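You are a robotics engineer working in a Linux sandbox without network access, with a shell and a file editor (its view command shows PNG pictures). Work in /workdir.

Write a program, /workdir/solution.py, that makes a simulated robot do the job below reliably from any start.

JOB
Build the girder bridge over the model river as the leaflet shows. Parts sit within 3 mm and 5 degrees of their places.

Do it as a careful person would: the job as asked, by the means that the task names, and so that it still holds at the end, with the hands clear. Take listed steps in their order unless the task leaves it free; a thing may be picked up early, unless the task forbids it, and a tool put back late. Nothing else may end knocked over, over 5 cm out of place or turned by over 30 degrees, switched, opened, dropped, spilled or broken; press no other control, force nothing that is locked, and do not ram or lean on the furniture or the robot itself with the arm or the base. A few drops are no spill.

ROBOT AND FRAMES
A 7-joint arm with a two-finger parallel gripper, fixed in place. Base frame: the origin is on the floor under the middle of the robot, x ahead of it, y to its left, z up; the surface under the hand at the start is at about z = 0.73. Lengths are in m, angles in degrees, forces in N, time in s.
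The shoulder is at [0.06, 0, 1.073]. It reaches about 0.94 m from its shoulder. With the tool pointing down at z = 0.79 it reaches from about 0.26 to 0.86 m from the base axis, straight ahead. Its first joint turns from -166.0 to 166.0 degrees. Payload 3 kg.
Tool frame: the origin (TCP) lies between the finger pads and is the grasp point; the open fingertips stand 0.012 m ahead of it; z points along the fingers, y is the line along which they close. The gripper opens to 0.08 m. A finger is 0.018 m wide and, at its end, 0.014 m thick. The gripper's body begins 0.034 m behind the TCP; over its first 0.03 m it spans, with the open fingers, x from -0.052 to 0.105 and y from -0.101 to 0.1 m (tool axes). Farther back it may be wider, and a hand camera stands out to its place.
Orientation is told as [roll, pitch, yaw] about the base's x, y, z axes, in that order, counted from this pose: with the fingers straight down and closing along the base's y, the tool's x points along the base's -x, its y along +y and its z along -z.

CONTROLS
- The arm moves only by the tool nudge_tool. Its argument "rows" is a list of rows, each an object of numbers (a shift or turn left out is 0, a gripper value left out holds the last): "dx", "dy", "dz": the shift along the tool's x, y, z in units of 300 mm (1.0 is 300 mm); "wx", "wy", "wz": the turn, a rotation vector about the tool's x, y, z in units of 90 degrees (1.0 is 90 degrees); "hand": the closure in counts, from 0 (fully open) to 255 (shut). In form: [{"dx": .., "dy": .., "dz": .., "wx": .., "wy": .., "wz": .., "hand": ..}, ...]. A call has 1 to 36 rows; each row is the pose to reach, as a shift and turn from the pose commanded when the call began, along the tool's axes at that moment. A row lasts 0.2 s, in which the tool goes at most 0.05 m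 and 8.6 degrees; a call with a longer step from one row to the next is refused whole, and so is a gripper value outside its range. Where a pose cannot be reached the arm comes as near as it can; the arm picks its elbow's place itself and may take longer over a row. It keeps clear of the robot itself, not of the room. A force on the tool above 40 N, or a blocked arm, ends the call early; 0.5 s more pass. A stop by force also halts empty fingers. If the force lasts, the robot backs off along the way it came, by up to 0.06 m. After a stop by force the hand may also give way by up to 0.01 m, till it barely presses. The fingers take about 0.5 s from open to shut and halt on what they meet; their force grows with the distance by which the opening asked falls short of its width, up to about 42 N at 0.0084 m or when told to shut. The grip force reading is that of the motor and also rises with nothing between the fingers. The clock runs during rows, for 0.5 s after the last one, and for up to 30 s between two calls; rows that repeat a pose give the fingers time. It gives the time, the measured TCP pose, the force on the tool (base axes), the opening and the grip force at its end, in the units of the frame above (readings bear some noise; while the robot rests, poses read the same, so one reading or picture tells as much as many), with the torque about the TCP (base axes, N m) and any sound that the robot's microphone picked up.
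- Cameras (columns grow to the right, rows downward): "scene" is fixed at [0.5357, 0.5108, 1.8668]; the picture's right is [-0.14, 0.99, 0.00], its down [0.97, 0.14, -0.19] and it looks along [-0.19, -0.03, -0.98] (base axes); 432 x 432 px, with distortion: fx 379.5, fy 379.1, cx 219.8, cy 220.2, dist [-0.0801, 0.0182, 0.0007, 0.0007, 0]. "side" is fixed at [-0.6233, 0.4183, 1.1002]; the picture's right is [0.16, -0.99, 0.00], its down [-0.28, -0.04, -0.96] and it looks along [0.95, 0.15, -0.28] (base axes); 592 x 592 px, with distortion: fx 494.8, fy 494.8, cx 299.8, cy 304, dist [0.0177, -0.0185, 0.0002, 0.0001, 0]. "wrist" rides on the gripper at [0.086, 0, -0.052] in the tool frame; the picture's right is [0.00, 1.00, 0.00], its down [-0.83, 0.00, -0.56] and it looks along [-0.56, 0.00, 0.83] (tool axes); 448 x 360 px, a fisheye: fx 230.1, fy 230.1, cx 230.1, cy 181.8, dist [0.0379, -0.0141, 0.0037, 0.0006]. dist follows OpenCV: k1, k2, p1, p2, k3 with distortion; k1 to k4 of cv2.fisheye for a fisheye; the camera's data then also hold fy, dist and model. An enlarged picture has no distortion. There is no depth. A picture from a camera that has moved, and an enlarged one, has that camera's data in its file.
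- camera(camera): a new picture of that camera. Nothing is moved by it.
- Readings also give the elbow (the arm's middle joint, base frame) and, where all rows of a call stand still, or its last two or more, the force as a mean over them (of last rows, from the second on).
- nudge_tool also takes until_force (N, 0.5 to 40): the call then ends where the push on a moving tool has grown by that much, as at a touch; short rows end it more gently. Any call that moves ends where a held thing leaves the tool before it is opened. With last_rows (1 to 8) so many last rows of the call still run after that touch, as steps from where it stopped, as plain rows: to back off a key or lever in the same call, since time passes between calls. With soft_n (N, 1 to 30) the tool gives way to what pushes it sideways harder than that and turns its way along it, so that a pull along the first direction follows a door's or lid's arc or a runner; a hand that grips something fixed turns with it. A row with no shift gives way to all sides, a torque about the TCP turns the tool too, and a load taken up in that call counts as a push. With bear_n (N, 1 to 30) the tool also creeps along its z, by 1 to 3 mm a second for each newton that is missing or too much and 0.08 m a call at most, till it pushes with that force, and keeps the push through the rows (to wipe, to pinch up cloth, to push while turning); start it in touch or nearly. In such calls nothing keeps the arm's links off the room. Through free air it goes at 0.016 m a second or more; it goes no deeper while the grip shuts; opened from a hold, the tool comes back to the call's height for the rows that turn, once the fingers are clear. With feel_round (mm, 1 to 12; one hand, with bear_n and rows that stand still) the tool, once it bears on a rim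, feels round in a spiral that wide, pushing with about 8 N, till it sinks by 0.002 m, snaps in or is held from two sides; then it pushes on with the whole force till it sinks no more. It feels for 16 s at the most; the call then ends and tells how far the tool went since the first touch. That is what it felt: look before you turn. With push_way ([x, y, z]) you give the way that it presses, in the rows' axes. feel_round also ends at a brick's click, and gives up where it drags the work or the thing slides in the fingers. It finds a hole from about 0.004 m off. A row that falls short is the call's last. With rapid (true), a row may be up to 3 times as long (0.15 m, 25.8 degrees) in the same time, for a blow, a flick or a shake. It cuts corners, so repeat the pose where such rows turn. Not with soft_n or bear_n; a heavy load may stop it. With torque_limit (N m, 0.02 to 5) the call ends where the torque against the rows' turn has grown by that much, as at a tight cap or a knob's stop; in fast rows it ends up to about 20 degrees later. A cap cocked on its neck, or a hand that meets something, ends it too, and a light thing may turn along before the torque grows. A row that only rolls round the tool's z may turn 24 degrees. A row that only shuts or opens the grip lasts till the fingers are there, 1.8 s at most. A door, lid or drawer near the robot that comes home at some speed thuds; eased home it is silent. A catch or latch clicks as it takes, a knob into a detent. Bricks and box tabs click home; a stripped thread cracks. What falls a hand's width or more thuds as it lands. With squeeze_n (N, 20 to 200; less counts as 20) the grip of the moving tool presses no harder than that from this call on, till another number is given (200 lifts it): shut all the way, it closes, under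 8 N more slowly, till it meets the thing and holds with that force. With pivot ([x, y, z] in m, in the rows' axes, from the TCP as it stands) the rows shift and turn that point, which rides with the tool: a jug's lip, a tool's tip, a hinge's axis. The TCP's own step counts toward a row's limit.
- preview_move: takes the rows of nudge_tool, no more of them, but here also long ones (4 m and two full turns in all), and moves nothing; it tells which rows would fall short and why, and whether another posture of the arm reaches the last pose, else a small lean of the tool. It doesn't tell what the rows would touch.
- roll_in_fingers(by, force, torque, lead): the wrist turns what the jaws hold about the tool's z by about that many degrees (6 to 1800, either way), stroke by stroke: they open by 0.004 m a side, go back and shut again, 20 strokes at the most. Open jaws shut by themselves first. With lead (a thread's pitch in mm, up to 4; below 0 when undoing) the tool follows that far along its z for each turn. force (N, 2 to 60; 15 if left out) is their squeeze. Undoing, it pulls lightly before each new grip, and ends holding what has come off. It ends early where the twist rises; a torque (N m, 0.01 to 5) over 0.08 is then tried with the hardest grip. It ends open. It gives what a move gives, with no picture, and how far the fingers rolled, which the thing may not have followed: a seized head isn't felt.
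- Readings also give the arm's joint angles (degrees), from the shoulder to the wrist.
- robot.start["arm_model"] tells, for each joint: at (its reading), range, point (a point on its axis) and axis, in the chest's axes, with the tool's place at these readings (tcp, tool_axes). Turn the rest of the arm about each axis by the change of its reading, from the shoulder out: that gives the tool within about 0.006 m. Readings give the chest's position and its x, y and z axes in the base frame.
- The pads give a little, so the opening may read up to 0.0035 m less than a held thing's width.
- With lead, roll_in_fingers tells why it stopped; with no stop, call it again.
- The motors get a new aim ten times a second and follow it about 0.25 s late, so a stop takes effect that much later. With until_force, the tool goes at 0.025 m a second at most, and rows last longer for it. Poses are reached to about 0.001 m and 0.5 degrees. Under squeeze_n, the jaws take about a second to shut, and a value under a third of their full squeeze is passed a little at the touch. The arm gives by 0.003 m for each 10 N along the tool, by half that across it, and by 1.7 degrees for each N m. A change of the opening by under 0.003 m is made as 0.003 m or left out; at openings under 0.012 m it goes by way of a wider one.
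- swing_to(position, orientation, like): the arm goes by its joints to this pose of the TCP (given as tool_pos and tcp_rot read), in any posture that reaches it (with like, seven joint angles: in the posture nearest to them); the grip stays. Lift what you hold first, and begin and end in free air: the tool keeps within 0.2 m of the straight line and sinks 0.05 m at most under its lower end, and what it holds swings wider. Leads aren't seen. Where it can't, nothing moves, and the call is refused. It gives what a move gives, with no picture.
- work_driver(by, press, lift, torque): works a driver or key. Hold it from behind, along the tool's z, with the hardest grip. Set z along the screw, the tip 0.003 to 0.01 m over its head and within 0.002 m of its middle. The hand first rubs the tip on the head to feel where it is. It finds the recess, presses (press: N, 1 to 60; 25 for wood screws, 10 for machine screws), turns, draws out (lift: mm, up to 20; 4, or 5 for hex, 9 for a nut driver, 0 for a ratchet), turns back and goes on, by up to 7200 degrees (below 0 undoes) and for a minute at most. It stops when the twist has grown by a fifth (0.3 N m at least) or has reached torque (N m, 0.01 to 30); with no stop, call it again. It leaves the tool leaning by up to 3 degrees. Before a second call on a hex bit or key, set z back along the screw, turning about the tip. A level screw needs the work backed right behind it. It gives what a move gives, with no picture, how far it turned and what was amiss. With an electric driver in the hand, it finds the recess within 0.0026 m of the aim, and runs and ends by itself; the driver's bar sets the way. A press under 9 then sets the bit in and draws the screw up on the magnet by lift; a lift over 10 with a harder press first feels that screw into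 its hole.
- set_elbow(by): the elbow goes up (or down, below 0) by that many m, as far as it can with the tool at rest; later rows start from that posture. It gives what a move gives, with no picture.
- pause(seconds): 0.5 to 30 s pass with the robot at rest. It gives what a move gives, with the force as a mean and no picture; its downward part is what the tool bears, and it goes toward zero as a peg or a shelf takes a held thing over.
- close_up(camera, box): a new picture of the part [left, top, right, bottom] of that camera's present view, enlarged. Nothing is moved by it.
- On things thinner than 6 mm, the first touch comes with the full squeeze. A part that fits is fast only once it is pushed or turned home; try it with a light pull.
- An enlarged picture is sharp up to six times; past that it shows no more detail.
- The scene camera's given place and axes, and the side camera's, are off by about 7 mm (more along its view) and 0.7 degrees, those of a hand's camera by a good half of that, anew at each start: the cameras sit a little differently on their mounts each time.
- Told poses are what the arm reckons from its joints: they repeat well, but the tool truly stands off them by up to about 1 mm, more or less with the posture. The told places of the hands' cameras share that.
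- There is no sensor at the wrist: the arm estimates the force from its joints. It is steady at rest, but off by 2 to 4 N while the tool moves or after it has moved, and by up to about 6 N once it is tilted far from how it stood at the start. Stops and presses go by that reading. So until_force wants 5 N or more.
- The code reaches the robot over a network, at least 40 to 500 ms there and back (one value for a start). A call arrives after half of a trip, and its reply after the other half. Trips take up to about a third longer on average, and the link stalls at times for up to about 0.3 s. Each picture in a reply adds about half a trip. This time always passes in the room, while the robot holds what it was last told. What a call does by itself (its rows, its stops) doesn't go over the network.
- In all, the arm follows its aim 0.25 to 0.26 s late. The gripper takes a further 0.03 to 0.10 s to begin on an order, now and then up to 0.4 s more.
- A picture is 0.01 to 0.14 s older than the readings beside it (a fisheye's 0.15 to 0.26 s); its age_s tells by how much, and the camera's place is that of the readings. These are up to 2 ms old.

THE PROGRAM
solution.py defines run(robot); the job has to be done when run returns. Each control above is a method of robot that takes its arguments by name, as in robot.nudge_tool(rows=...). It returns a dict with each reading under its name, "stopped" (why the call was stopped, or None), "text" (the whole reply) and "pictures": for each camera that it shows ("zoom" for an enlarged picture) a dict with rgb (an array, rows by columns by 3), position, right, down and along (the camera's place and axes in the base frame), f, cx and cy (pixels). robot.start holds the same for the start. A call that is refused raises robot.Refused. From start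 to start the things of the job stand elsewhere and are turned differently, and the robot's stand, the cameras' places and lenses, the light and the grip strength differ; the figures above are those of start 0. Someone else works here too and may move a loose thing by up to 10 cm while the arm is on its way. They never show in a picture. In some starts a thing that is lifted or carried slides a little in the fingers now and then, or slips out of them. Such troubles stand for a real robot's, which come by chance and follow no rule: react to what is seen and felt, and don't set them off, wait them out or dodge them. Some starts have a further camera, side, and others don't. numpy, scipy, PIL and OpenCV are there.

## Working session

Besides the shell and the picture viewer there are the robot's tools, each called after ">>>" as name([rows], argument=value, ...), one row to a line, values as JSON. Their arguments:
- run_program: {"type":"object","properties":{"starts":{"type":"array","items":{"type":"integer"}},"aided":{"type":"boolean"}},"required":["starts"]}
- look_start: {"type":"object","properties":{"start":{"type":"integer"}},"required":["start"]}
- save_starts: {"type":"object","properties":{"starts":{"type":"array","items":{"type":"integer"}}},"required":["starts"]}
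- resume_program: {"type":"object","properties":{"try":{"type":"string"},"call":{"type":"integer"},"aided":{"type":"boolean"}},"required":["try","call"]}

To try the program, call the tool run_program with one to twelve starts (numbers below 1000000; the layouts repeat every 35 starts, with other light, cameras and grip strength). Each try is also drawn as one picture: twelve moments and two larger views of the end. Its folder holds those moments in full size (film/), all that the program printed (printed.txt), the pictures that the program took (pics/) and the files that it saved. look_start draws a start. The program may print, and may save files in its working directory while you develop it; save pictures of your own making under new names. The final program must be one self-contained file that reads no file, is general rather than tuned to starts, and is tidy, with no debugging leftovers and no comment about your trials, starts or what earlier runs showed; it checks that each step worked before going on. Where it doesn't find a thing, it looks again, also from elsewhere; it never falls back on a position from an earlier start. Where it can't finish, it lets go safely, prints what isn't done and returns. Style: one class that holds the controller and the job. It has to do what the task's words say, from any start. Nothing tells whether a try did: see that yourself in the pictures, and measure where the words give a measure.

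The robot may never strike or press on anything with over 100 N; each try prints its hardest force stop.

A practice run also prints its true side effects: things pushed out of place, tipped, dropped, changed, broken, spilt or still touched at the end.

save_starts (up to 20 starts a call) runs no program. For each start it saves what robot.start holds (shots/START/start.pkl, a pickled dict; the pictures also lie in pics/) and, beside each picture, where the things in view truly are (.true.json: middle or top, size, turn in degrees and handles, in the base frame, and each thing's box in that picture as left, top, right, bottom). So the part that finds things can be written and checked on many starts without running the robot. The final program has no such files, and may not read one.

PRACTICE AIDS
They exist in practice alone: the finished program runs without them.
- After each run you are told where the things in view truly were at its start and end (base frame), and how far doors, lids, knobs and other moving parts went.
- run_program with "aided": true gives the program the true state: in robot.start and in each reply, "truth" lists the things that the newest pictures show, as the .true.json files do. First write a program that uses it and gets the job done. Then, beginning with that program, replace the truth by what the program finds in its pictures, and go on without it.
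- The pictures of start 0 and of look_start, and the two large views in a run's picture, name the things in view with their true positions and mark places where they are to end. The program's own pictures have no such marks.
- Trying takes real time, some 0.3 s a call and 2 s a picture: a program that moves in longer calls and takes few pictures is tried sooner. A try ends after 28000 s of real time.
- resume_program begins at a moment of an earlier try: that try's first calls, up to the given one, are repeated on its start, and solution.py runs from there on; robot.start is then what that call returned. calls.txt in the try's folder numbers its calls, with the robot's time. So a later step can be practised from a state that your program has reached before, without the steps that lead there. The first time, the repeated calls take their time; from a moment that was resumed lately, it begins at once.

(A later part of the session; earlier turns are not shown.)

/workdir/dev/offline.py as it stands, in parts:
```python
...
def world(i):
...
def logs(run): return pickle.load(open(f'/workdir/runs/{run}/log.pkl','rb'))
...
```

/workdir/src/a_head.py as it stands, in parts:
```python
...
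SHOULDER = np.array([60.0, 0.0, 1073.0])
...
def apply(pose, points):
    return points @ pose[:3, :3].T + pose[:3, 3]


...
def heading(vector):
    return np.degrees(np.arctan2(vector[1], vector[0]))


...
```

```bash
cd /workdir; sed -n 380,729p src/e_main.py
```

```text
    def rescan(self, spot, reach):
        """Looks again at the things around a spot, where parts may have come to lie in any way."""
        views = self.look_twice(spot, 340)
        at_bridge = np.linalg.norm(spot[:2] - self.base[:2, 3]) < 240
        if at_bridge:
            self.inspect(views)
        self.take_stock(views, spot, reach)
        for rests in (EVERYDAY_RESTS, FALLEN_RESTS, PERCHED_RESTS)[:3 if at_bridge else 2]:
            self.take_stock(views, spot, reach, self.missing_kinds(), rests)

    def check_base(self, views):
        """Measures where the base stands, by all that is built on it."""
        whole = assembly([(BASE, np.eye(4))] + [(step.shape, step.place) for step in self.built])
        starts = [(0, 0, 0, 1.5), (0, 0, 0, 4), (2.5, 0, 0, 2), (-2.5, 0, 0, 2), (0, 2.5, 0, 2), (0, -2.5, 0, 2),
                  (0, 0, 1, 2), (0, 0, -1, 2)]
        result = max((fit(whole, levelled(self.base) @ shift(x, y) @ turn(Z, angle), views, ON_TABLE, spread,
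                          others=self.load(self.tool)) for x, y, angle, spread in starts), key=lambda one: one.match)
        if result.match > 0.3:
            self.base = result.pose
        return result.match > 0.3

    def misfit(self, step, views):
        """How far a part is from the place of this step, as a share of what is allowed; nan if the place isn't seen."""
        expected = self.base @ step.place
        others = [thing for thing in self.bridge() if gap(thing[1], expected)[0] > 1]
        slips = [(0, 0, 0), (0, 4, 0), (0, 4, 2.5), (0, 4, -2.5)] + [(x, 2, 0) for x in (6, -6, 12, -12, 18, -18)]
        starts = [expected @ shift(x, 0, z) @ turn(Y, pitch) for x, z, pitch in slips]
        result = best_fit(step.shape, starts, views, (2, 2, 2, 2, 2, 2), axes=expected, others=others)
        if result.count < 60:
            return np.nan
        if result.match < (0.3 if result.colour > 0.3 else 0.5):
            return np.inf
        errors = apply(result.pose, step.shape.vertices) - apply(expected, step.shape.vertices)
        return max(np.linalg.norm(errors, axis=2).max() / 4.2, np.linalg.norm(errors.mean((0, 1))) / 2.8)

    def judge(self, step, views):
        """The misfit of a step's part. Where it seems only a little amiss, a close look decides."""
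        misfit = self.misfit(step, views)
        if 1 < misfit < 2.5:
            tools = [self.base @ step.place @ half @ frame(Z * step.shape.high, TOOL_DOWN) for half in HALF_TURNS]
            views = self.look_closely(min(tools, key=lambda tool: strain(tool) + gap(tool, self.tool)[1] / 90))
            self.check_base(views)
            misfit = self.misfit(step, views)
        return misfit

    def inspect(self, views):
        """Checks the base and the parts that nothing covers; those that don't sit right are to be built in again."""
        if not self.check_base(views):
            self.base = self.find_base(self.overlook(self.base[:3, 3], 600))
            self.check_base(views)
        uppermost = max(self.built, key=lambda step: step.place[2, 3], default=None)
        for step in self.built:
            if (step.shape is uppermost.shape or step.shape is TRACK) and self.judge(step, views) > 1:
                self.built = without(self.built, step)
        self.pending = [step for step in STEPS if all(step is not done for done in self.built)]
        if self.pending and self.judge(self.pending[0], views) < 1:
            self.built.append(self.pending.pop(0))

    # ------------------------------------------------------------ planning

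    def plans(self, part, goals, options, extras=0):
        """Grasps, out of these options, that take a part from where it lies to one of the goals; the best first."""
        if not goals or not options:
            return []
        around, elsewhere = self.obstacles(), self.obstacles(part)
        grasp_costs, widths, poses = options
        picks, drops = part.pose @ poses, np.array(goals)[:, None] @ poses
        turning = abs(twist_of(picks) - twist_of(self.tool)) + abs(twist_of(picks) - twist_of(drops))
        tried = sum(abs(picks - tool)[:, :3].dot([40, 40, 40, 1]).sum(1) < 20 for tool in self.failed_grasps)
        at_pick, at_drop = (np.maximum(strain(tools), strain(backed(tools, 55))) for tools in (picks, drops))
        costs = grasp_costs + 3 * tried + at_pick + at_drop + turning / 600 + np.reshape(extras, (-1, 1))
        slack = shift(z=1.3 if part.shape is TRACK else 0)

        @cache
        def fingers_room(k):
            return max((min(room(make_hand(widths[k] + 2 * side), [picks[k], backed(picks[k], 30)], around), 0) - loss,
                        widths[k] + 2 * side) for side, loss in ((7, 0), (3.5, 0.3)) if widths[k] + 2 * side <= 80)

        plans, limit, tries = [], 25, 0
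        for index in np.argsort(costs, axis=None):
            goal, k = divmod(index, len(poses))
            if costs[goal, k] > limit or tries > 800:
                break
            spare, opening = fingers_room(k)
            if spare > -3:
                drop, tries = slack @ drops[goal, k], tries + 1
                tight = min(room(make_hand(widths[k] + 6), [drop, backed(drop, 30)], elsewhere), 0)
                if tight > -3:
                    plans.append(Record(cost=costs[goal, k] - spare - tight, part=part, goal=goals[goal], step=None,
                                        rough=False, grasp=poses[k], width=widths[k], opening=opening))
                    limit = min(limit, plans[-1].cost + 0.7)
        return sorted(plans, key=lambda plan: plan.cost)

    def berths(self, part, attitudes):
        """Free places, on the boards or between them, where a part can rest with one of these rolls and pitches."""
        shape, obstacles = part.shape, self.obstacles(part)
        if shape.name in HOLDERS and attitudes == [(0, 0)]:
            poses = [holder @ half for holder in self.holders(shape) for half in HALF_TURNS]
            return [pose for pose in poses if all(gap(pose, other.pose)[0] > 20 for other in self.loose)]
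        post = make_solid([block(25, 25, (3, 100))])
        spots = [board @ shift(x, y, 8) for board in self.boards for x in (-70, 0, 70) for y in (-100, -50, 0)]
        spots.sort(key=lambda spot: gap(spot, part.pose)[0] / 20 + np.linalg.norm(spot[:3, 3] - SHOULDER) / 10
                   - clearance(boxes_of([(post, spot)]), obstacles, 80).min())
        if len(self.boards) == 2:
            spots.insert(0, frame(np.mean([apply(board, -115 * Y) for board in self.boards], axis=0)))
        rests = [resting(shape, *attitude, 0.4) for attitude in attitudes]
        poses = (spot @ turn(Z, angle) @ rest for spot in spots for angle in range(0, 360, 30) for rest in rests)

        def fit_for_it(pose):
            # A long, thin part that stands on its end may topple, and must then still come to lie on a board.
            if shape.high[0] > 60 and abs(pose[2, 0]) > 0.9:
                toppled = apply(pose, shape.middle + np.outer((1, -1), shape.high[0] * Y))
                if not any((abs(apply(inv(board), toppled))[:, :2] < (135, 160)).all() for board in self.boards):
                    return False
            return clearance(boxes_of([(shape, shift(z=12) @ pose)]), obstacles).min() > 11

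        return list(islice(filter(fit_for_it, poses), 36 * len(rests)))

    def plans_by_berth(self, part, goals, roll):
        """Grasps that put a part down where it can be taken to a goal: upright, or on its end if it has fallen."""
        berths = self.berths(part, [(0, 90), (0, -90)] if roll else [(0, 0)])
        lying, upright, onward = part.pose, grasps(part.shape, 0), []
        for part.pose in berths:
            onward.append(min((plan.cost for plan in self.plans(part, goals, upright)), default=np.inf))
        part.pose = lying
        return self.plans(part, berths, grasps(part.shape, roll), np.add(onward, 3))

    def plans_to_clear(self, part):
        """Grasps that merely take a part, as it lies, to a free place: any one, so that a second try differs."""
        roll, plans = roll_of(part.pose), []
        berths = self.berths(part, [(roll, 0)])
        extras = 10 + self.chance.random(len(berths))
        for angle in range(int(round(roll / 15)) * 15 - 30, int(round(roll / 15)) * 15 + 31, 15):
            plans += self.plans(part, berths, grasps(part.shape, angle), extras + abs(angle - roll) / 15)
        for plan in plans:
            plan.rough = True
        return plans

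    def plan_for(self, part, step):
        """The next transfer of a part on its way into the bridge, or None."""
        goals = [self.base @ step.place @ half for half in HALF_TURNS]
        roll = 0 if abs(part.pose[2, 0]) > 0.9 else 90 * round(roll_of(part.pose) / 90)
        plans = [] if roll else self.plans(part, goals, grasps(part.shape, 0))
        for plan in plans:
            plan.step = step
        if all(plan.cost > 8 for plan in plans):
            plans += self.plans_by_berth(part, goals, roll)
        if all(plan.cost > 18 for plan in plans) and (not plans or settled(part.shape, part.pose) is None):
            plans += self.plans_to_clear(part)
        for plan in sorted(plans, key=lambda plan: plan.cost + 8 * plan.rough)[:10]:
            pick, drop = part.pose @ plan.grasp, plan.goal @ plan.grasp
            if self.reachable([backed(pick, 55), pick, raised(pick, 100), raised(drop, 50), drop, backed(drop, 55)]):
                return plan
        return None

    # ------------------------------------------------------------ handling

    def locate(self, part, views):
        """Corrects a loose part's pose from close pictures; tells whether it is still there."""
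        shape, others = part.shape, self.things(part)
        steps = [(0, 0), (0, 3), (0, -3)] + [(x, 0) for x in (4.5, -4.5, 9, -9, 18, -18)]
        best = best_fit(shape, [part.pose @ shift(*step) for step in steps], views, LYING, others=others)
        latest = fit(shape, best.pose, views[-1:], UNMOVED, 0.5, others=others)
        if best.count < 100 or best.match < (0.35 if best.colour > 0.3 else 0.55) or latest.match < 0.33:
            return False
        part.pose, level = best.pose, settled(shape, best.pose)
        if level is not None:
            result = fit(shape, level, views, (5, 5, 0.3, 0.1, 0.1, 5), 1.5, others=others)
            if result.support > 0.9 * best.support:
                part.pose = result.pose
        return True

    def approach(self, step):
        """Brings the open hand over a part for this step; gives the plan for it."""
        parts = sorted((part for part in self.loose if part.shape is step.shape),
                       key=lambda part: gap(part.pose, self.base @ step.place)[0] / 2000 - part.pose[2, 2])
        for part in parts:
            self.focus = part.pose
            for _ in range(4):
                plan, expected = self.plan_for(part, step), part.pose
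                if plan is None:
                    break
                if not self.locate(part, self.look_closely(expected @ plan.grasp, plan.opening)):
                    self.failed_grasps.append(expected @ plan.grasp)
                    raise RuntimeError(f'the {part.shape.name} is not where it was')
                if max(gap(expected, part.pose)) < 4:
                    return plan
        raise RuntimeError(f'there is no way to grip the {step.shape.name}')

    def pick(self, plan):
        part = plan.part
        tool = part.pose @ plan.grasp
        self.go(blend(self.tool, backed(tool, 45)))
        self.failed_grasps.append(tool)
        if self.feel_to(tool) > 2.5:
            raise RuntimeError(f'the fingers met something beside the {part.shape.name}')
        self.follow([self.tool] * 2, 0, squeeze_n=40)
        if self.opening < 2.5 or not (plan.rough or -4 < self.opening - plan.width < 2.5):
            raise RuntimeError(f'the fingers did not close on the {part.shape.name}')
        self.failed_grasps.pop()
        self.loose, pose = without(self.loose, part), inv(self.tool) @ part.pose
        self.held = Record(shape=part.shape, pose=pose if plan.rough else squared(pose, plan.grasp), rough=plan.rough,
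                           grip=plan.grasp[:3, 3], origin=part.pose)
        self.go(blend(self.tool, raised(self.tool, 22), 8))

    def check_hold(self, view):
        """Measures how the held part sits in the fingers, where it may have slid; tells whether it could."""
        held = self.held
        if held.shape is RAILING and abs(held.pose[1, 1]) > 0.99:
            # From above, a railing's bars show only how it lies sideways; a slide shows on the face of its end.
            pose = fit(RAILING, self.tool @ held.pose, [view], (0.01, 1, 0.01, 0.4, 0.01, 0.4), 1.2, self.tool).pose
            hold, near_end = inv(self.tool) @ pose, RAILING.middle + X * RAILING.high * np.sign(held.pose[0, 0])
            view = self.magnify(apply(pose, near_end))
            best = fit_held(RAILING_ENDS, hold, self.tool, [view])
        else:
            best = fit_held(held.shape, held.pose, self.tool, [view])
        if best.match < 0.42:
            return False
        # The jaws centre what they hold, which shows where their middle truly is.
        aside = shift(y=apply(inv(self.tool) @ best.pose, held.grip)[1] * (abs(held.pose[1, 1]) > 0.99))
        self.tool, self.offset = self.tool @ aside, self.offset @ aside
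        self.camera_on_hand = inv(aside) @ self.camera_on_hand
        held.pose = inv(self.tool) @ best.pose
        return True

    def let_go(self):
        """Opens the fingers as wide as there is room for, and draws them back."""
        obstacles, self.held, away = self.obstacles(), None, backed(self.tool, 55)
        openings = [min(round(self.opening) + play, 80) for play in (7, 12, 20)]
        opening = max(openings, key=lambda width: min(room(make_hand(width), [self.tool], obstacles), 0) + width / 50)
        self.follow([self.tool] * 2, opening)
        self.go(blend(self.tool, away, 14))

    def build_in(self, step, goal):
        """Lowers the held part into its place, lets go, and checks that it sits right."""
        place, self.focus = inv(self.base) @ goal, goal

        def aim(height):
            return shift(z=height) @ self.base @ place @ inv(self.held.pose)

        def measure():
            view = self.photograph(NEAR)
            if not self.check_hold(view):
                raise RuntimeError(f'the {step.shape.name} cannot be made out in the fingers')
            return self.check_base([view])

        def seated(left):
            if left < 1.5:
                return True
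            measure()
            distance, angle = gap(self.tool @ self.held.pose, self.base @ place)
            return distance < 3.6 and angle < 1.5

        self.travel(aim(step.depth + 10))
        if not measure():
            raise RuntimeError('the base is not where it was')
        for _ in range(4):
            for _ in range(3):
                self.feel_to(aim(step.depth + 4))
                measure()
                distance, angle = gap(self.tool, aim(step.depth + 4))
                if distance < 1.5 and angle < 0.7:
                    break
            self.follow([aim(step.depth + 2)] * 2)
            if seated(self.feel_to(aim(0.6))):
                break
            self.go(blend(self.tool, shift(z=step.depth + 2) @ self.tool, 8))
        else:
            raise RuntimeError(f'the {step.shape.name} does not go home')
        tool = self.tool
        self.let_go()
        self.built.append(self.pending.pop(0))
        views = [self.photograph(NEAR), self.look_aside(tool)]
        if not (self.check_base(views) and self.judge(step, views) < 1):
            raise RuntimeError(f'the {step.shape.name} does not seem to sit right')

    def set_down(self, goal):
        """Puts the held part down on a board: by sight as far as it shows, then by touch."""
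        self.focus = goal
        self.travel(goal @ inv(self.held.pose))
        seen = not self.held.rough and self.check_hold(self.photograph(NEAR))
        tool = goal @ inv(self.held.pose)
        self.feel_to(shift(z=18) @ tool)
        self.feel_to(shift(z=-2 if seen else -12) @ tool)
        part = Record(shape=self.held.shape, pose=self.tool @ self.held.pose, score=0.5, merit=0.1)
        self.let_go()
        self.loose.append(part)
        return seen

    def free_hand(self):
        """Puts down what the hand holds, opens it and takes it up, clear of everything."""
        if self.held:
            self.follow(blend(self.tool, raised(self.tool, 15), 8))
            part = Record(shape=self.held.shape, pose=self.tool @ self.held.pose)
            berths = self.berths(part, [(90 * round(roll_of(part.pose) / 90), 0)])
            plans = self.plans(part, berths, [np.zeros(1), [self.opening], inv(self.held.pose)[None]])
            self.set_down(plans[0].goal if plans else self.held.origin)
        elif self.opening > 2.5:
            self.follow([self.tool] * 2, self.opening + 7)
        self.follow(blend(self.tool, self.above(self.tool, TABLE + 170), 20))
        if strain(self.tool) > 1:
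            self.follow(blend(self.tool, frame(0.2 * (SHOULDER - self.tool[:3, 3])) @ self.tool))

    def recover(self):
        """After a mishap: frees the hand and looks at the place where it happened."""
        spot, holding = self.focus[:3, 3], self.held is not None
        self.free_hand()
        if holding:
            self.rescan(self.focus[:3, 3], 200)
        self.rescan(spot, 200)

    def advance(self):
        """Takes the next part one transfer nearer to its place."""
        step = self.pending[0]
        if not any(part.shape is step.shape for part in self.loose):
            return self.search(step.shape)
        plan = self.approach(step)
        self.pick(plan)
        if plan.step:
            self.build_in(step, plan.goal)
        elif not self.set_down(plan.goal):
            self.rescan(plan.goal[:3, 3], 200)
        if not self.pending:
            self.inspect(self.look_twice(self.base[:3, 3], 340))

    def build(self):
        action, troubles = self.advance, 0
        for _ in range(6 * len(STEPS)):
            try:
                action()
                action = self.advance
            except (RuntimeError, self.robot.Refused) as trouble:
                action, troubles = self.recover, troubles + 1
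                print(f'Trouble: {trouble}.')
            if troubles > MOST_TROUBLES or (not self.pending and action == self.advance):
                break

    def run(self):
        for stage in (lambda: (self.survey(), self.build()), self.free_hand):
            try:
                stage()
            except (RuntimeError, self.robot.Refused) as trouble:
                print(f'Stopped: {trouble}.')
        print('Not built in: ' + ', '.join(step.shape.name for step in self.pending) if self.pending
              else 'The bridge is built.')


def run(robot):
    BridgeBuilder(robot).run()
```

```bash
cd /workdir; cat dev/mk.sh; echo ------; cat dev/footer.py; echo ------; cat dev/drops.py; echo ------; cat dev/offline.py; echo -----; cat dev/mc.py; echo ----
```

```text
#!/bin/bash
# mk.sh [final|extra-file]
cd /workdir
if [ "$1" = final ]; then cat src/*.py > solution.py; else cat src/*.py dev/footer.py $1 > solution.py; fi
python -m py_compile solution.py && wc -l solution.py
------


# ======== development logging ========
import pickle as _pk, time as _tm, sys as _sys, traceback as _tb
np.set_printoptions(suppress=True, linewidth=200, formatter={'float': lambda v: f'{v:.1f}'.replace('-0.0', '0.0').removesuffix('.0')})
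_LOG = open('log.txt', 'w', buffering=1); _PICS = []; _FITS = []; _T0 = _tm.time()
def _say(*a): print(f'[{_tm.time()-_T0:5.0f}]', *a, file=_LOG)
_mv = make_view
def make_view(picture, *a):
    v = _mv(picture, *a); v.id = len(_PICS) - 1; return v
def _ps(p):
    e = Rotation.from_matrix(p[:3, :3]).as_euler('xyz', degrees=True); return f'{p[:3,3].round(1)}{e.round(1)}'
class _Proxy:
    def __init__(s, r): s._r = r; s.start = r.start; s.Refused = r.Refused; s.n = 0; s.b = None
    def __getattr__(s, name):
        f = getattr(s._r, name)
        def call(**kw):
            r = f(**kw); s.n += 1
            if name == 'close_up':
                b = s.b
                _PICS.append(dict(pic=dict(r['pictures']['zoom'], rgb=cv2.imencode('.png', r['pictures']['zoom']['rgb'])[1]), call=s.n, truth=r.get('truth'), tool=camera_of(r['pictures']['zoom']) @ inv(b.camera_on_hand), width=b.opening, mount=b.mount.copy(), where=_sys._getframe(2).f_code.co_name, t=_tm.time()-_T0))
                _say(f'  #{s.n} pic {len(_PICS)-1} creep', step_of(inv(b.tool) @ _PICS[-1]['tool']) if kw['camera'] == 'wrist' else '')
            elif name == 'preview_move':
                if r.get('would fall short'): _say(f'  #{s.n} preview', r['text'][:300].replace('\n', ' '))
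            else:
                M = frame(np.multiply(r['tool_pos'], 1000), Rotation.from_euler('xyz', r['tcp_rot'], degrees=True).as_matrix() @ TOOL_DOWN)
                if 'rows' not in kw: s.C = M
                else: s.C = s.C @ pose_of(np.array([kw['rows'][-1].get(k, 0) for k in ('dx', 'dy', 'dz', 'wx', 'wy', 'wz')]) * ([300] * 3 + [90] * 3))
                e = step_of(inv(s.C) @ M)
                if r['stopped']: s.C = M
                _say(f"  #{s.n} {name[:5]} {len(kw.get('rows', []))} {[k[:5] for k in kw if k != 'rows']} t={r['t']}", M[:3, 3].round(1), r['tcp_rot'], 'e', e.round(1), 'F', np.round(r['wrist_force']), 'w', round(r['width'] * 1000, 1), 'q', np.round(r['joint angles'][1:]), (r['stopped'] or '')[:70])
            return r
        return call
def _state(b):
    return dict(base=None if b.base is None else b.base.copy(), boards=[p.copy() for p in b.boards], loose=[(p.shape.name, p.pose.copy()) for p in b.loose], built=[(s.shape.name, s.place) for s in b.built],
                held=b.held and (b.held.shape.name, b.held.pose.copy()), tool=b.tool.copy(), mount=b.mount.copy(), room=[(getattr(s, 'name', 'wall'), p) for s, p in b.room_things[1:]])
_fit = fit
def fit(shape, pose, views, *a, **k):
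    r = _fit(shape, pose, views, *a, **k)
    _FITS.append((views[-1].id, shape.name, r.pose, r.match, r.count, r.support, pose)); return r
_BEST = [None]; _bf = best_fit; _fh = fit_held
def fit_held(shape, hold, tool, views):
    r = _fh(shape, hold, tool, views); _BEST[0] = (0, shape.name, r.pose, r.match, r.count, r.support, tool @ hold); return r
def best_fit(shape, starts, *a, **k):
    r = _bf(shape, starts, *a, **k); _BEST[0] = (0, shape.name, r.pose, r.match, r.count, r.merit, starts[0]); return r
def _wrap(name):
    f = getattr(BridgeBuilder, name)
    def g(b, *a, **k):
        before = [(p.shape.name, p.pose) for p in b.loose]; n = len(_FITS); held = b.held and b.held.pose.copy(); base = None if b.base is None else b.base.copy()
        if name in ('search', 'set_down', 'recover', 'rescan', 'untangle'): _say('==', name, len(b.built))
        if name == 'advance': _say('== complete', b.pending[0].shape.name, len(b.built))
        try:
            r = f(b, *a, **k)
        except Exception as e:
            if not getattr(e, 'seen', 0): e.seen = 1; _say('!!', name, e, [round(float(x[3]), 2) for x in _FITS[n:]][:8])
            raise
        finally:
            if _PICS and name in ('locate', 'check_base', 'check_hold', 'misfit', 'survey_board', 'calibrate', 'take_stock'): _PICS[-1]['state'] = _state(b)
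        F = _FITS[n:]
        if name == 'advance': _FITS.clear()
        pass; best = _BEST[0] if F else None
        if name == 'check_hold': _say('  hold', step_of(b.held.pose @ inv(held)), f'm={best[3]:.2f}/{best[5]:.2f} n={best[4]}')
        if name == 'check_base': _say('  base', step_of(inv(base) @ b.base), f'm={max(x[3] for x in F):.2f}')
        if name in ('locate', 'misfit') and best: _say(' ', name, best[1], round(float(r), 2), step_of(inv(best[6]) @ best[2]), _ps(best[2]), f'm={best[3]:.2f}/{best[5]:.2f} n={best[4]}')
        if name == 'plan_for' and r: _say('  plan', f'{r.cost:.2f}', 'grasp', _ps(r.grasp), 'open', r.opening, 'direct' if r.step else 'clear' if r.rough else 'berth')
        if name == 'calibrate': _say('  mount', step_of(b.mount), _ps(b.base), f'm={F[-1][3]:.2f}')
        if name in ('survey', 'rescan'):
            for p in b.loose:
                if name == 'survey' or not any(n == p.shape.name and gap(q, p.pose)[0] < 4 for n, q in before): _say('  loose', p.shape.name, _ps(p.pose), round(getattr(p, 'score', 0), 2))
            if name == 'rescan':
                for t in _PICS[-1]['truth'] or []:
                    key = t['name'].split()[-1]
                    if key in ('pier', 'cap', 'girder', 'beam', 'railing', 'deck') and not any(np.linalg.norm(apply(q, s.middle) - np.multiply(t['centre'], 1000)) < 5 for s, q in b.things()): _say('  ?? UNKNOWN', key, t['centre'], t['yaw'], t['tilt'])
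            for s, p in (b.room_things[1:] + [(BOARD, p) for p in b.boards]) * (name == 'survey'): _say('  fixed', getattr(s, 'name', 'wall'), _ps(p))
        return r
    setattr(BridgeBuilder, name, g)
for _n in ('untangle', 'advance', 'search', 'rescan', 'set_down', 'recover', 'check_hold', 'check_base', 'locate', 'misfit', 'plan_for', 'calibrate', 'survey', 'survey_board', 'take_stock', 'approach', 'pick', 'build_in', 'go'): _wrap(_n)
def run(robot):
    p = _Proxy(robot); b = p.b = BridgeBuilder(p); p.C = b.tool.copy()
    try:
        _DEV(b) if '_DEV' in globals() else b.run()
    except Exception:
        _say(_tb.format_exc()); print(_tb.format_exc()[-600:])
    finally:
        _pk.dump((_PICS, []), open('log.pkl', 'wb')); _say('end')
------

# ======== practice: deliberate drops ========
_rng = np.random.default_rng(int(1e4 * abs(_tm.time() % 10)))
_DROPPED = set(); _P = 0.45
_go = BridgeBuilder.go
def _drop_go(b, poses, opening=None):
    names = [_sys._getframe(k).f_code.co_name for k in range(1, 5)]
    n = len(b.built)
    if b.held and 'travel' in names and 'build_in' in names and n not in _DROPPED:
        _DROPPED.add(n)
        if _rng.random() < _P * (1.6 if b.held.shape.name in HOLDERS else 1):
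            k = int(_rng.integers(1, len(poses) + 1)); name = b.held.shape.name
            pre = poses[:max(k - 6, 0)]
            if pre: b.follow(pre)
            seq = poses[len(pre):k + 2]; rows = rows_of(b.tool, seq); rows[max(len(rows) - 3, 0)]['hand'] = 255 * (1 - (b.opening + 10) / 80)
            b.held = None; b.note(b.robot.nudge_tool(rows=rows)); b.focus = b.tool
            _say('** DROP', name, k, len(poses)); raise RuntimeError(f'drop {name}')
    return _go(b, poses, opening)
BridgeBuilder.go = _drop_go
------
import sys; sys.path.insert(0,'/workdir/dev')
from vis import *; from truth import truth
G=load(); globals().update({k:v for k,v in G.items() if not k.startswith('__')})
NAMES={'stone pier':(PIER,90),'pier cap':(CAP,90),'cross beam':(BEAM,90),'plate girder':(GIRDER,0),'bridge railing':(RAILING,0),'track deck':(TRACK,0),'river base':(BASE,0)}
def true_pose(t):
    """approximate: tilt direction unknown"""
    sh,dy=NAMES[t['name']]; c=np.array(t['centre'])*1000
    up=Y if t['tilt']>60 else Z
    p=shift(*c[:2])@turn(Z,t['yaw']+dy)@resting(sh,90*up[1],0,0)
    p[2,3]+=c[2]-apply(p,sh.middle)[2]
    return sh,p
class Fake:
    Refused=ValueError
    def __init__(s,i): s.start=pickle.load(open(f'/workdir/shots/{i}/start.pkl','rb'))
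def world(i):
    b=BridgeBuilder(Fake(i)); T=truth(i); b.reachable=lambda tools:True
    for t in T:
        if t['name']=='river base': b.base=levelled(true_pose(t)[1])
        elif t['name'] in NAMES:
            sh,p=true_pose(t); b.loose.append(Record(shape=sh,pose=p,tilt=t['tilt'],score=.7))
            if sh is GIRDER: b.boards.append(board_under(p))
        elif 'leaflet' in t['name']:
            b.room_things.append((LEAFLET,shift(*np.array(t['centre'])*1000)@turn(Z,t['yaw'])@shift(0,-96.5,-133)@LEAFLET_LEAN))
    r=min(b.boards,key=lambda p:heading(p[:3,3]-SHOULDER))
    s=np.sign(r[:3,0]@(r[:3,3]-b.base[:3,3]))
    b.room_things.append((WALL,r@turn(Z,-90*s)@shift(0,288,0)))
    return b
def ps(p):
    return f'{p[:3,3].round(1)}{Rotation.from_matrix(p[:3,:3]).as_euler("xyz",degrees=True).round(0)}'
SH={s.name:s for s in (BASE,PIER,CAP,GIRDER,BEAM,TRACK,RAILING,BOARD,LEAFLET)}; SH['wall']=WALL
def logs(run): return pickle.load(open(f'/workdir/runs/{run}/log.pkl','rb'))
def restore(st):
    b=BridgeBuilder(Fake(0)); b.reachable=lambda t:True; b.base=st['base']; b.boards=st['boards']; b.tool=st['tool']; b.mount=st['mount']
    b.loose=[Record(shape=SH[n],pose=p,score=.5) for n,p in st['loose']]; b.built=[s for s in STEPS if any(n==s.shape.name and np.allclose(p,s.place) for n,p in st['built'])]
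    b.pending=[s for s in STEPS if not any(s is t for t in b.built)]
    b.room_things+=[(SH[n],p) for n,p in st['room']]
    if st['held']: b.held=Record(shape=SH[st['held'][0]],pose=st['held'][1])
    return b
def view_of(P):
    pic=P['pic'] if P['pic']['rgb'].ndim==3 else dict(P['pic'],rgb=cv2.imdecode(P['pic']['rgb'],1))
    v=make_view(pic,P['mount']); v.hand=[(make_hand(P['width'],False),P['tool'])] if P['call']>1 else []; return v
def show(run,ids,out='/workdir/tmp/a.png',cols=3,scale=1,fits=False,bare=False):
    ims=[]
    for r,i in ([(run,i) for i in ids] if run else ids):
        P,F=logs(r); v=view_of(P[i]); st=next((P[k]['state'] for k in list(range(i,len(P)))+list(range(i,0,-1)) if 'state' in P[k])); b=restore(st)
        T=[t for t in b.things() if t[0] is not BOARD]+(b.load(P[i]['tool']) if b.held else [])
        if fits: T=[(SH[f[1]],f[2],f'{f[3]:.2f}',(0,0,255)) for f in F if f[0]==i and f[1] in SH]
        im=draw(G,v,[] if bare else T,scale,others=[] if fits else T); cv2.putText(im,f'{r} {i} {P[i]["where"]}',(3,12),0,.4,(0,255,255)); ims.append(im)
    tile(ims,cols,out)
if __name__=='__main__':
  for i in map(int,sys.argv[1:]) if sys.argv[1:] else range(35):
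    b=world(i); out=[]; t0=time.time()
    for step in STEPS:
        for n in range(4):
            c=[p for p in b.loose if p.shape is step.shape]
            if not c: out.append('none'); b.built.append(step); break
            part=max(c,key=lambda part: part.pose[2, 2] - gap(part.pose, b.base @ step.place)[0] / 2000)
            plan=b.plan_for(part,step)
            if not plan: out.append(f'FAIL:{step.shape.name}'); b.loose=[p for p in b.loose if p is not part]; b.built.append(step); break
            b.tool=plan.goal@plan.grasp
            pitch=np.degrees(np.arccos(-b.tool[2,2]))
            out.append(f'{step.shape.name[:2]}{"" if plan.step else "S"}:{plan.cost:.1f}'+(f'/p{pitch:.0f}' if pitch>1 else ''))
            if plan.step: b.loose=[p for p in b.loose if p is not part]; b.built.append(step); break
            part.pose=plan.goal
    print(i,' '.join(out),f'{time.time()-t0:.0f}s',flush=True)
-----
"""Monte-Carlo of the planner for fallen parts: mc.py seed count"""
import sys; sys.path.insert(0,'/workdir/dev')
from offline import *
import warnings; warnings.simplefilter('ignore')
seed,count=int(sys.argv[1]),int(sys.argv[2])
for c in range(seed,seed+count):
    rng=np.random.default_rng(c); lay=int(rng.integers(35)); n=int(rng.choice([0,1,2,3,4,4,5,5,6,7,8,9,10,10,11,11,12,12]))
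    b=world(lay)
    for step in STEPS[:n+1]:
        cand=[p for p in b.loose if p.shape is step.shape]
        if not cand: continue
        part=max(cand,key=lambda part: part.pose[2, 2] - gap(part.pose, b.base @ step.place)[0] / 2000)
        b.loose=without(b.loose,part)
        if step is not STEPS[n]: b.built.append(b.pending.pop(0))
    step=STEPS[n]; origin=part.pose; sh=step.shape
    roll=90 if sh.name in HOLDERS else int(rng.choice([90,90,180] if sh is BEAM or sh is PIER else [180]))
    roll*=int(rng.choice([1,-1]))
    for k in range(300):
        s=rng.random()**2*0.7; xy=origin[:2,3]*(1-s)+b.base[:2,3]*s+rng.normal(0,15+k/5,2)
        ok=False
        for z in (730.4,738.4):
            pose=shift(*xy)@turn(Z,heading(origin[:,0])+rng.normal(0,30))@resting(sh,roll,0,z)
            cl=clearance(boxes_of([(sh,pose)]),b.obstacles()).min()
            if 0<cl<0.6: ok=True; break
        if ok: break
    else: print(c,'no place'); continue
    part.pose=pose; b.loose.append(part); out=[]; t0=time.time()
    for k in range(6):
        plan=b.plan_for(part,step)
        if not plan: out.append('FAIL'); break
        b.tool=plan.goal@plan.grasp
        out.append(f'{"direct" if plan.step else "clear" if plan.rough else "berth"}:{plan.cost:.1f}')
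        if plan.step: break
        part.pose=plan.goal
    else: out.append('LOOP')
    print(c,'lay',lay,n,sh.name,roll,f'r={np.linalg.norm(xy-SHOULDER[:2]):.0f}',' '.join(out),f'{time.time()-t0:.0f}s',flush=True)
----
```

```bash
cd /workdir; ls runs | tail -8; cat dev/L.sh; grep -n "DROP\|!!\|plan\|set_down" runs/024*219*/log.txt | head -40
```

```text
023_start202
023_start209
024_start211
024_start215
024_start219
024_start222
024_start230
024_start235
#!/bin/bash
# L.sh run from,to : compact log
sed -n "$2p" runs/$1/log.txt | sed 's/ creep.*//; s/ e \[[^]]*\]//; s/ q3 [-0-9]*//; s/the force on the tool c.*/touch/' | cut -c9-170 | awk '/ pic /{printf "<%s>",$3; next} {print}'
41:[  132]   plan 0.27 grasp [0 0 37.6][180 0 180] open 46.2 direct
53:[  170] ** DROP pier 9 23
54:[  170] !! build_in drop pier []
68:[  244]   plan 0.18 grasp [0 0 37.6][180 0 0] open 46.2 direct
79:[  276] !! go the pier has slipped from the fingers []
94:[  339]   plan 0.18 grasp [0 0 37.6][180 0 180] open 46.2 direct
134:[  448]   plan 9.82 grasp [0 13.6 23][90 0 -35] open 59.1 berth
145:[  481] == set_down 1
154:[  517]   plan 3.09 grasp [0 0 40.6][180 40 0] open 46.2 direct
187:[  608]   plan 0.53 grasp [0 0 13.5][180 0 0] open 45.0 direct
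216:[  688]   plan 1.41 grasp [14 0 14.9][180 10 180] open 52.0 direct
223:[  706]   plan 1.29 grasp [0 0 14.9][180 10 180] open 52.0 direct
259:[  805]   plan 0.93 grasp [0 0 32.4][180 -20 0] open 20.0 direct
288:[  890]   plan 2.16 grasp [0 0 32.4][180 20 0] open 20.0 direct
299:[  934] ** DROP girder 5 15
300:[  934] !! build_in drop girder []
315:[ 1006]   plan 21.56 grasp [-56 13.3 22][90 0 45] open 46.0 berth
326:[ 1042] == set_down 5
335:[ 1077]   plan 2.65 grasp [0 0 32.9][180 -30 0] open 20.0 direct
338:[ 1088] !! go the arm fell short of its aim []
350:[ 1164]   plan 17.83 grasp [-70 11.9 22][-85 0 -170] open 46.0 clear
359:[ 1188] !! pick the fingers did not close on the girder []
370:[ 1254]   plan 22.59 grasp [-56 12.9 22][-85 0 -160] open 46.0 clear
380:[ 1284] !! pick the fingers did not close on the girder []
393:[ 1386]   plan 24.11 grasp [70 13.5 22][-90 0 140] open 39.0 berth
399:[ 1411] !! approach there is no way to grip the girder [0.46, 0.42, 0.45, 0.45, 0.42, 0.47, 0.44, 0.45]
414:[ 1499] !! approach there is no way to grip the girder []
429:[ 1644]   plan 23.75 grasp [56 13.5 22][-90 0 140] open 39.0 berth
435:[ 1671] !! approach there is no way to grip the girder [0.44, 0.39, 0.44, 0.42, 0.43, 0.42, 0.43, 0.42]
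450:[ 1764] !! approach there is no way to grip the girder []
473:[ 1940] !! approach there is no way to grip the girder []
484:[ 2081]   plan 24.48 grasp [-56 13.5 22][90 0 40] open 39.0 berth
490:[ 2105] !! approach there is no way to grip the girder [0.68, 0.66, 0.68, 0.64, 0.68, 0.4, 0.4, 0.35]
502:[ 2201] !! approach there is no way to grip the girder []
515:[ 2343]   plan 25.30 grasp [28 13.3 21.3][-85 0 135] open 37.6 berth
524:[ 2365] !! pick the fingers did not close on the girder []
536:[ 2436] !! approach there is no way to grip the girder []
```

```bash
cd /workdir; dev/L.sh 024_start219 299,349; python - <<'E'
import sys; sys.path.insert(0,'/workdir/dev')
from offline import *
P,F=logs('024_start219')
for i,p in enumerate(P):
    if 1000<p['t']<1170:
        print(i,p['where'],[ (t['centre'],t['yaw'],t['tilt']) for t in p['truth'] or [] if 'girder' in t['name']])
E
```

```text
** DROP girder 5 15
!! build_in drop girder []
== recover 5
  #214 nudge 2 [] t=356.8 [391.4 616.5 842.2] [0.5, -17.6, 106.2] F [-1 0 1] w 22.7 q [41 20 101 2 28 -52] 
  #215 nudge 4 [] t=358.2 [391.7 616.2 914.6] [0.5, -17.6, 106.2] F [0 0 0] w 22.7 q [33 21 102 3 35 -51] 
== rescan 5
  #217 nudge 11 [] t=361.3 [371.7 580.6 995.4] [-0.2, -1.3, 61.5] F [0 2 0] w 79.7 q [23 8 100 -4 57 3] 
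<61>  #220 nudge 18 [] t=365.7 [333.3 634.3 989.9] [-0.1, 20.7, 161.9] F [0 1 1] w 79.7 q [30 16 90 -32 65 -75] 
<62>  base [0.6 -1.5 0.5 0.2 -0.1 0.2] m=0.68
  misfit girder nan [0 0 0 0 0 0] [506.4 397.6 796.6][0.1 -0.1 57.5] m=0.00/0.00 n=0
  misfit girder inf [-11.2 -2.1 -0.6 -0.6 2.6 -0.4] [451.5 419.2 796.2][-0.4 2.5 57.1] m=0.18/-0.00 n=280
  loose girder [341.8 628.5 742.2][89 0.2 138.6] 0.72
  loose cross beam [237.9 644.1 738.4][0.2 -0.2 25.9] 0.6
== complete girder 5
  plan 21.56 grasp [-56 13.3 22][90 0 45] open 46.0 berth
  #223 nudge 24 [] t=391.5 [400.5 567.2 865] [27.2, 3.4, 11.8] F [0 0 2] w 45.8 q [32 17 113 34 24 14] 
  #224 nudge 6 [] t=393.3 [414.2 552.7 843.1] [28.9, 21.0, -11.1] F [0 -1 2] w 45.8 q [35 21 112 49 25 24] 
<63>  #226 nudge 9 [] t=395.8 [426.4 580.2 819.6] [1.8, 44.6, -40.1] F [0 0 2] w 45.8 q [47 15 92 45 52 56] 
<64>  locate girder 1.0 [-0.3 -0.1 1 1.4 0.2 0.5] [342.6 629 742.1][90.3 -0.3 138.9] m=0.70/0.33 n=757
  #228 nudge 2 [] t=397.3 [422.1 587.7 786.4] [-0.5, 45.2, -41.5] F [1 0 0] w 45.8 q [52 15 89 45 52 56] 
  #229 nudge 5 ['until'] t=399.6 [398.6 608.6 755.5] [0.5, 45.0, -40.8] F [0 -1 2] w 45.8 q [56 16 87 46 48 56] 
  #230 nudge 2 ['squee'] t=400.8 [398.7 608.5 755.5] [0.5, 44.9, -40.8] F [0 -1 2] w 30.7 q [56 16 87 46 47 56] 
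  #231 nudge 4 [] t=402.2 [399.2 608 776.7] [0.5, 44.9, -40.8] F [0 0 0] w 30.7 q [54 16 88 45 48 57] 
== set_down 5
  #232 nudge 24 [] t=407.6 [207.7 696.6 946.9] [0.1, -44.9, 78.0] F [0 -1 0] w 30.7 q [29 5 117 16 -12 -16] 
<65>  hold [1.1 0 0.4 0.5 -4.3 0.3] m=0.77/0.21 n=399
  #234 nudge 3 ['until'] t=409.5 [209.8 696.5 927.6] [0.5, -41.2, 78.1] F [-1 -1 2] w 30.7 q [31 4 116 16 -8 -16] 
  #235 nudge 2 ['until'] t=410.9 [210.1 696.9 909.9] [0.0, -40.9, 78.8] F [-2 -1 3] w 30.7 q [33 4 115 15 -10 -16] 
  #236 nudge 2 [] t=412.1 [209.6 696.9 908.8] [-0.1, -40.6, 79.1] F [0 0 3] w 50.7 q [33 4 115 15 -9 -16] 
  #237 nudge 5 [] t=413.7 [203.7 661.1 950.7] [-0.1, -40.8, 78.8] F [-1 -1 2] w 50.7 q [23 4 124 16 -8 -16] 
== complete girder 5
  plan 2.65 grasp [0 0 32.9][180 -30 0] open 20.0 direct
  #239 nudge 15 [] t=419.1 [154 680.6 917] [25.2, -36.3, -5.3] F [0 0 1] w 19.8 q [39 -48 113 -31 18 118] 
  #240 nudge 3 [] t=420.1 [153.7 680.9 917.4] [25.2, -36.3, -5.4] F [1 -1 0] w 19.8 q [39 -48 112 -30 18 118] 
!! go the arm fell short of its aim []
== recover 5
  #241 nudge 2 [] t=421.2 [153.8 680.9 917.3] [25.2, -36.3, -5.4] F [1 -1 0] w 26.7 q [39 -48 112 -30 18 118] 
  #242 nudge 1 [] t=422.0 [154.7 674.4 932.2] [25.2, -36.3, -5.3] F [-1 0 0] w 26.7 q [36 -49 114 -31 19 118] 
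  #243 nudge 4 [] t=422.8 [154.7 674.6 932.4] [25.2, -36.3, -5.4] F [0 0 1] w 26.7 q [36 -49 114 -31 19 118] 
== rescan 5
  #245 nudge 16 [] t=427.1 [224.2 664.9 994.5] [0.3, -1.1, 76.4] F [0 0 -1] w 79.7 q [27 -6 92 4 60 -2] 
<66>  #248 nudge 18 [] t=431.5 [174 709.5 990] [0.3, 21.1, 176.1] F [0 1 1] w 79.7 q [35 3 81 -25 66 -80] 
<67>  loose girder [148.6 867.9 733.6][91.1 -0.5 81.5] 0.62
== complete girder 5
63 look_aside [([0.356, 0.643, 0.741], -42.0, 90), ([0.507, 0.398, 0.815], -123.0, 0)]
64 look_closely [([0.356, 0.643, 0.741], -42.0, 90), ([0.507, 0.398, 0.815], -123.0, 0)]
65 set_down [([0.216, 0.713, 0.891], -101.0, 90), ([0.507, 0.398, 0.815], -123.0, 0)]
66 look [([0.17, 0.865, 0.733], 82.0, 90), ([0.507, 0.398, 0.815], -123.0, 0)]
67 look [([0.17, 0.865, 0.733], 82.0, 90), ([0.507, 0.398, 0.815], -123.0, 0)]
```

```bash
cd /workdir; python - <<'E'
import cv2, numpy as np
ims=[cv2.imread(f'shots/{i}/pics/000_scene.png') for i in (0,9,12,20)]
cv2.imwrite('tmp/a.png',np.vstack([np.hstack(ims[:2]),np.hstack(ims[2:])]))
import sys; sys.path.insert(0,'/workdir/dev')
from offline import *
for i in range(0,35,3):
    b=world(i); r=lambda p:f'({np.linalg.norm(p[:2]-SHOULDER[:2]):.0f},{heading(p-SHOULDER):.0f})'
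    print(i,'base',r(b.base[:3,3]),'boards',[r(p[:3,3])+f'y{heading(p[:3,1]):.0f}' for p in b.boards],'slots',[r(apply(p,np.array([x,116,0]))) for p in b.boards for x in (-85,85)])
E
```

```text
0 base (536,56) boards ['(743,91)y50', '(542,29)y46'] slots ['(887,90)', '(788,80)', '(638,39)', '(679,25)']
3 base (578,51) boards ['(691,80)y46', '(624,20)y45'] slots ['(835,80)', '(751,70)', '(705,30)', '(766,18)']
6 base (526,57) boards ['(653,84)y43', '(554,23)y46'] slots ['(797,83)', '(699,72)', '(639,34)', '(695,20)']
9 base (590,44) boards ['(694,73)y48', '(682,20)y44'] slots ['(835,75)', '(774,63)', '(763,29)', '(823,18)']
12 base (507,46) boards ['(605,73)y41', '(594,16)y53'] slots ['(748,73)', '(672,61)', '(651,29)', '(737,17)']
15 base (544,68) boards ['(712,87)y49', '(527,29)y45'] slots ['(855,87)', '(764,76)', '(626,40)', '(664,25)']
18 base (545,57) boards ['(705,82)y40', '(605,26)y53'] slots ['(848,81)', '(747,71)', '(682,37)', '(748,24)']
21 base (661,56) boards ['(739,83)y46', '(602,29)y48'] slots ['(882,83)', '(792,73)', '(695,39)', '(741,26)']
24 base (626,37) boards ['(695,74)y45', '(717,17)y47'] slots ['(837,75)', '(767,64)', '(786,27)', '(860,16)']
27 base (533,66) boards ['(706,90)y54', '(519,30)y42'] slots ['(850,90)', '(764,79)', '(625,40)', '(653,25)']
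30 base (497,59) boards ['(627,85)y39', '(485,25)y47'] slots ['(769,83)', '(663,72)', '(575,38)', '(626,22)']
33 base (446,55) boards ['(598,82)y36', '(556,15)y39'] slots ['(740,81)', '(632,69)', '(640,26)', '(697,13)']
```

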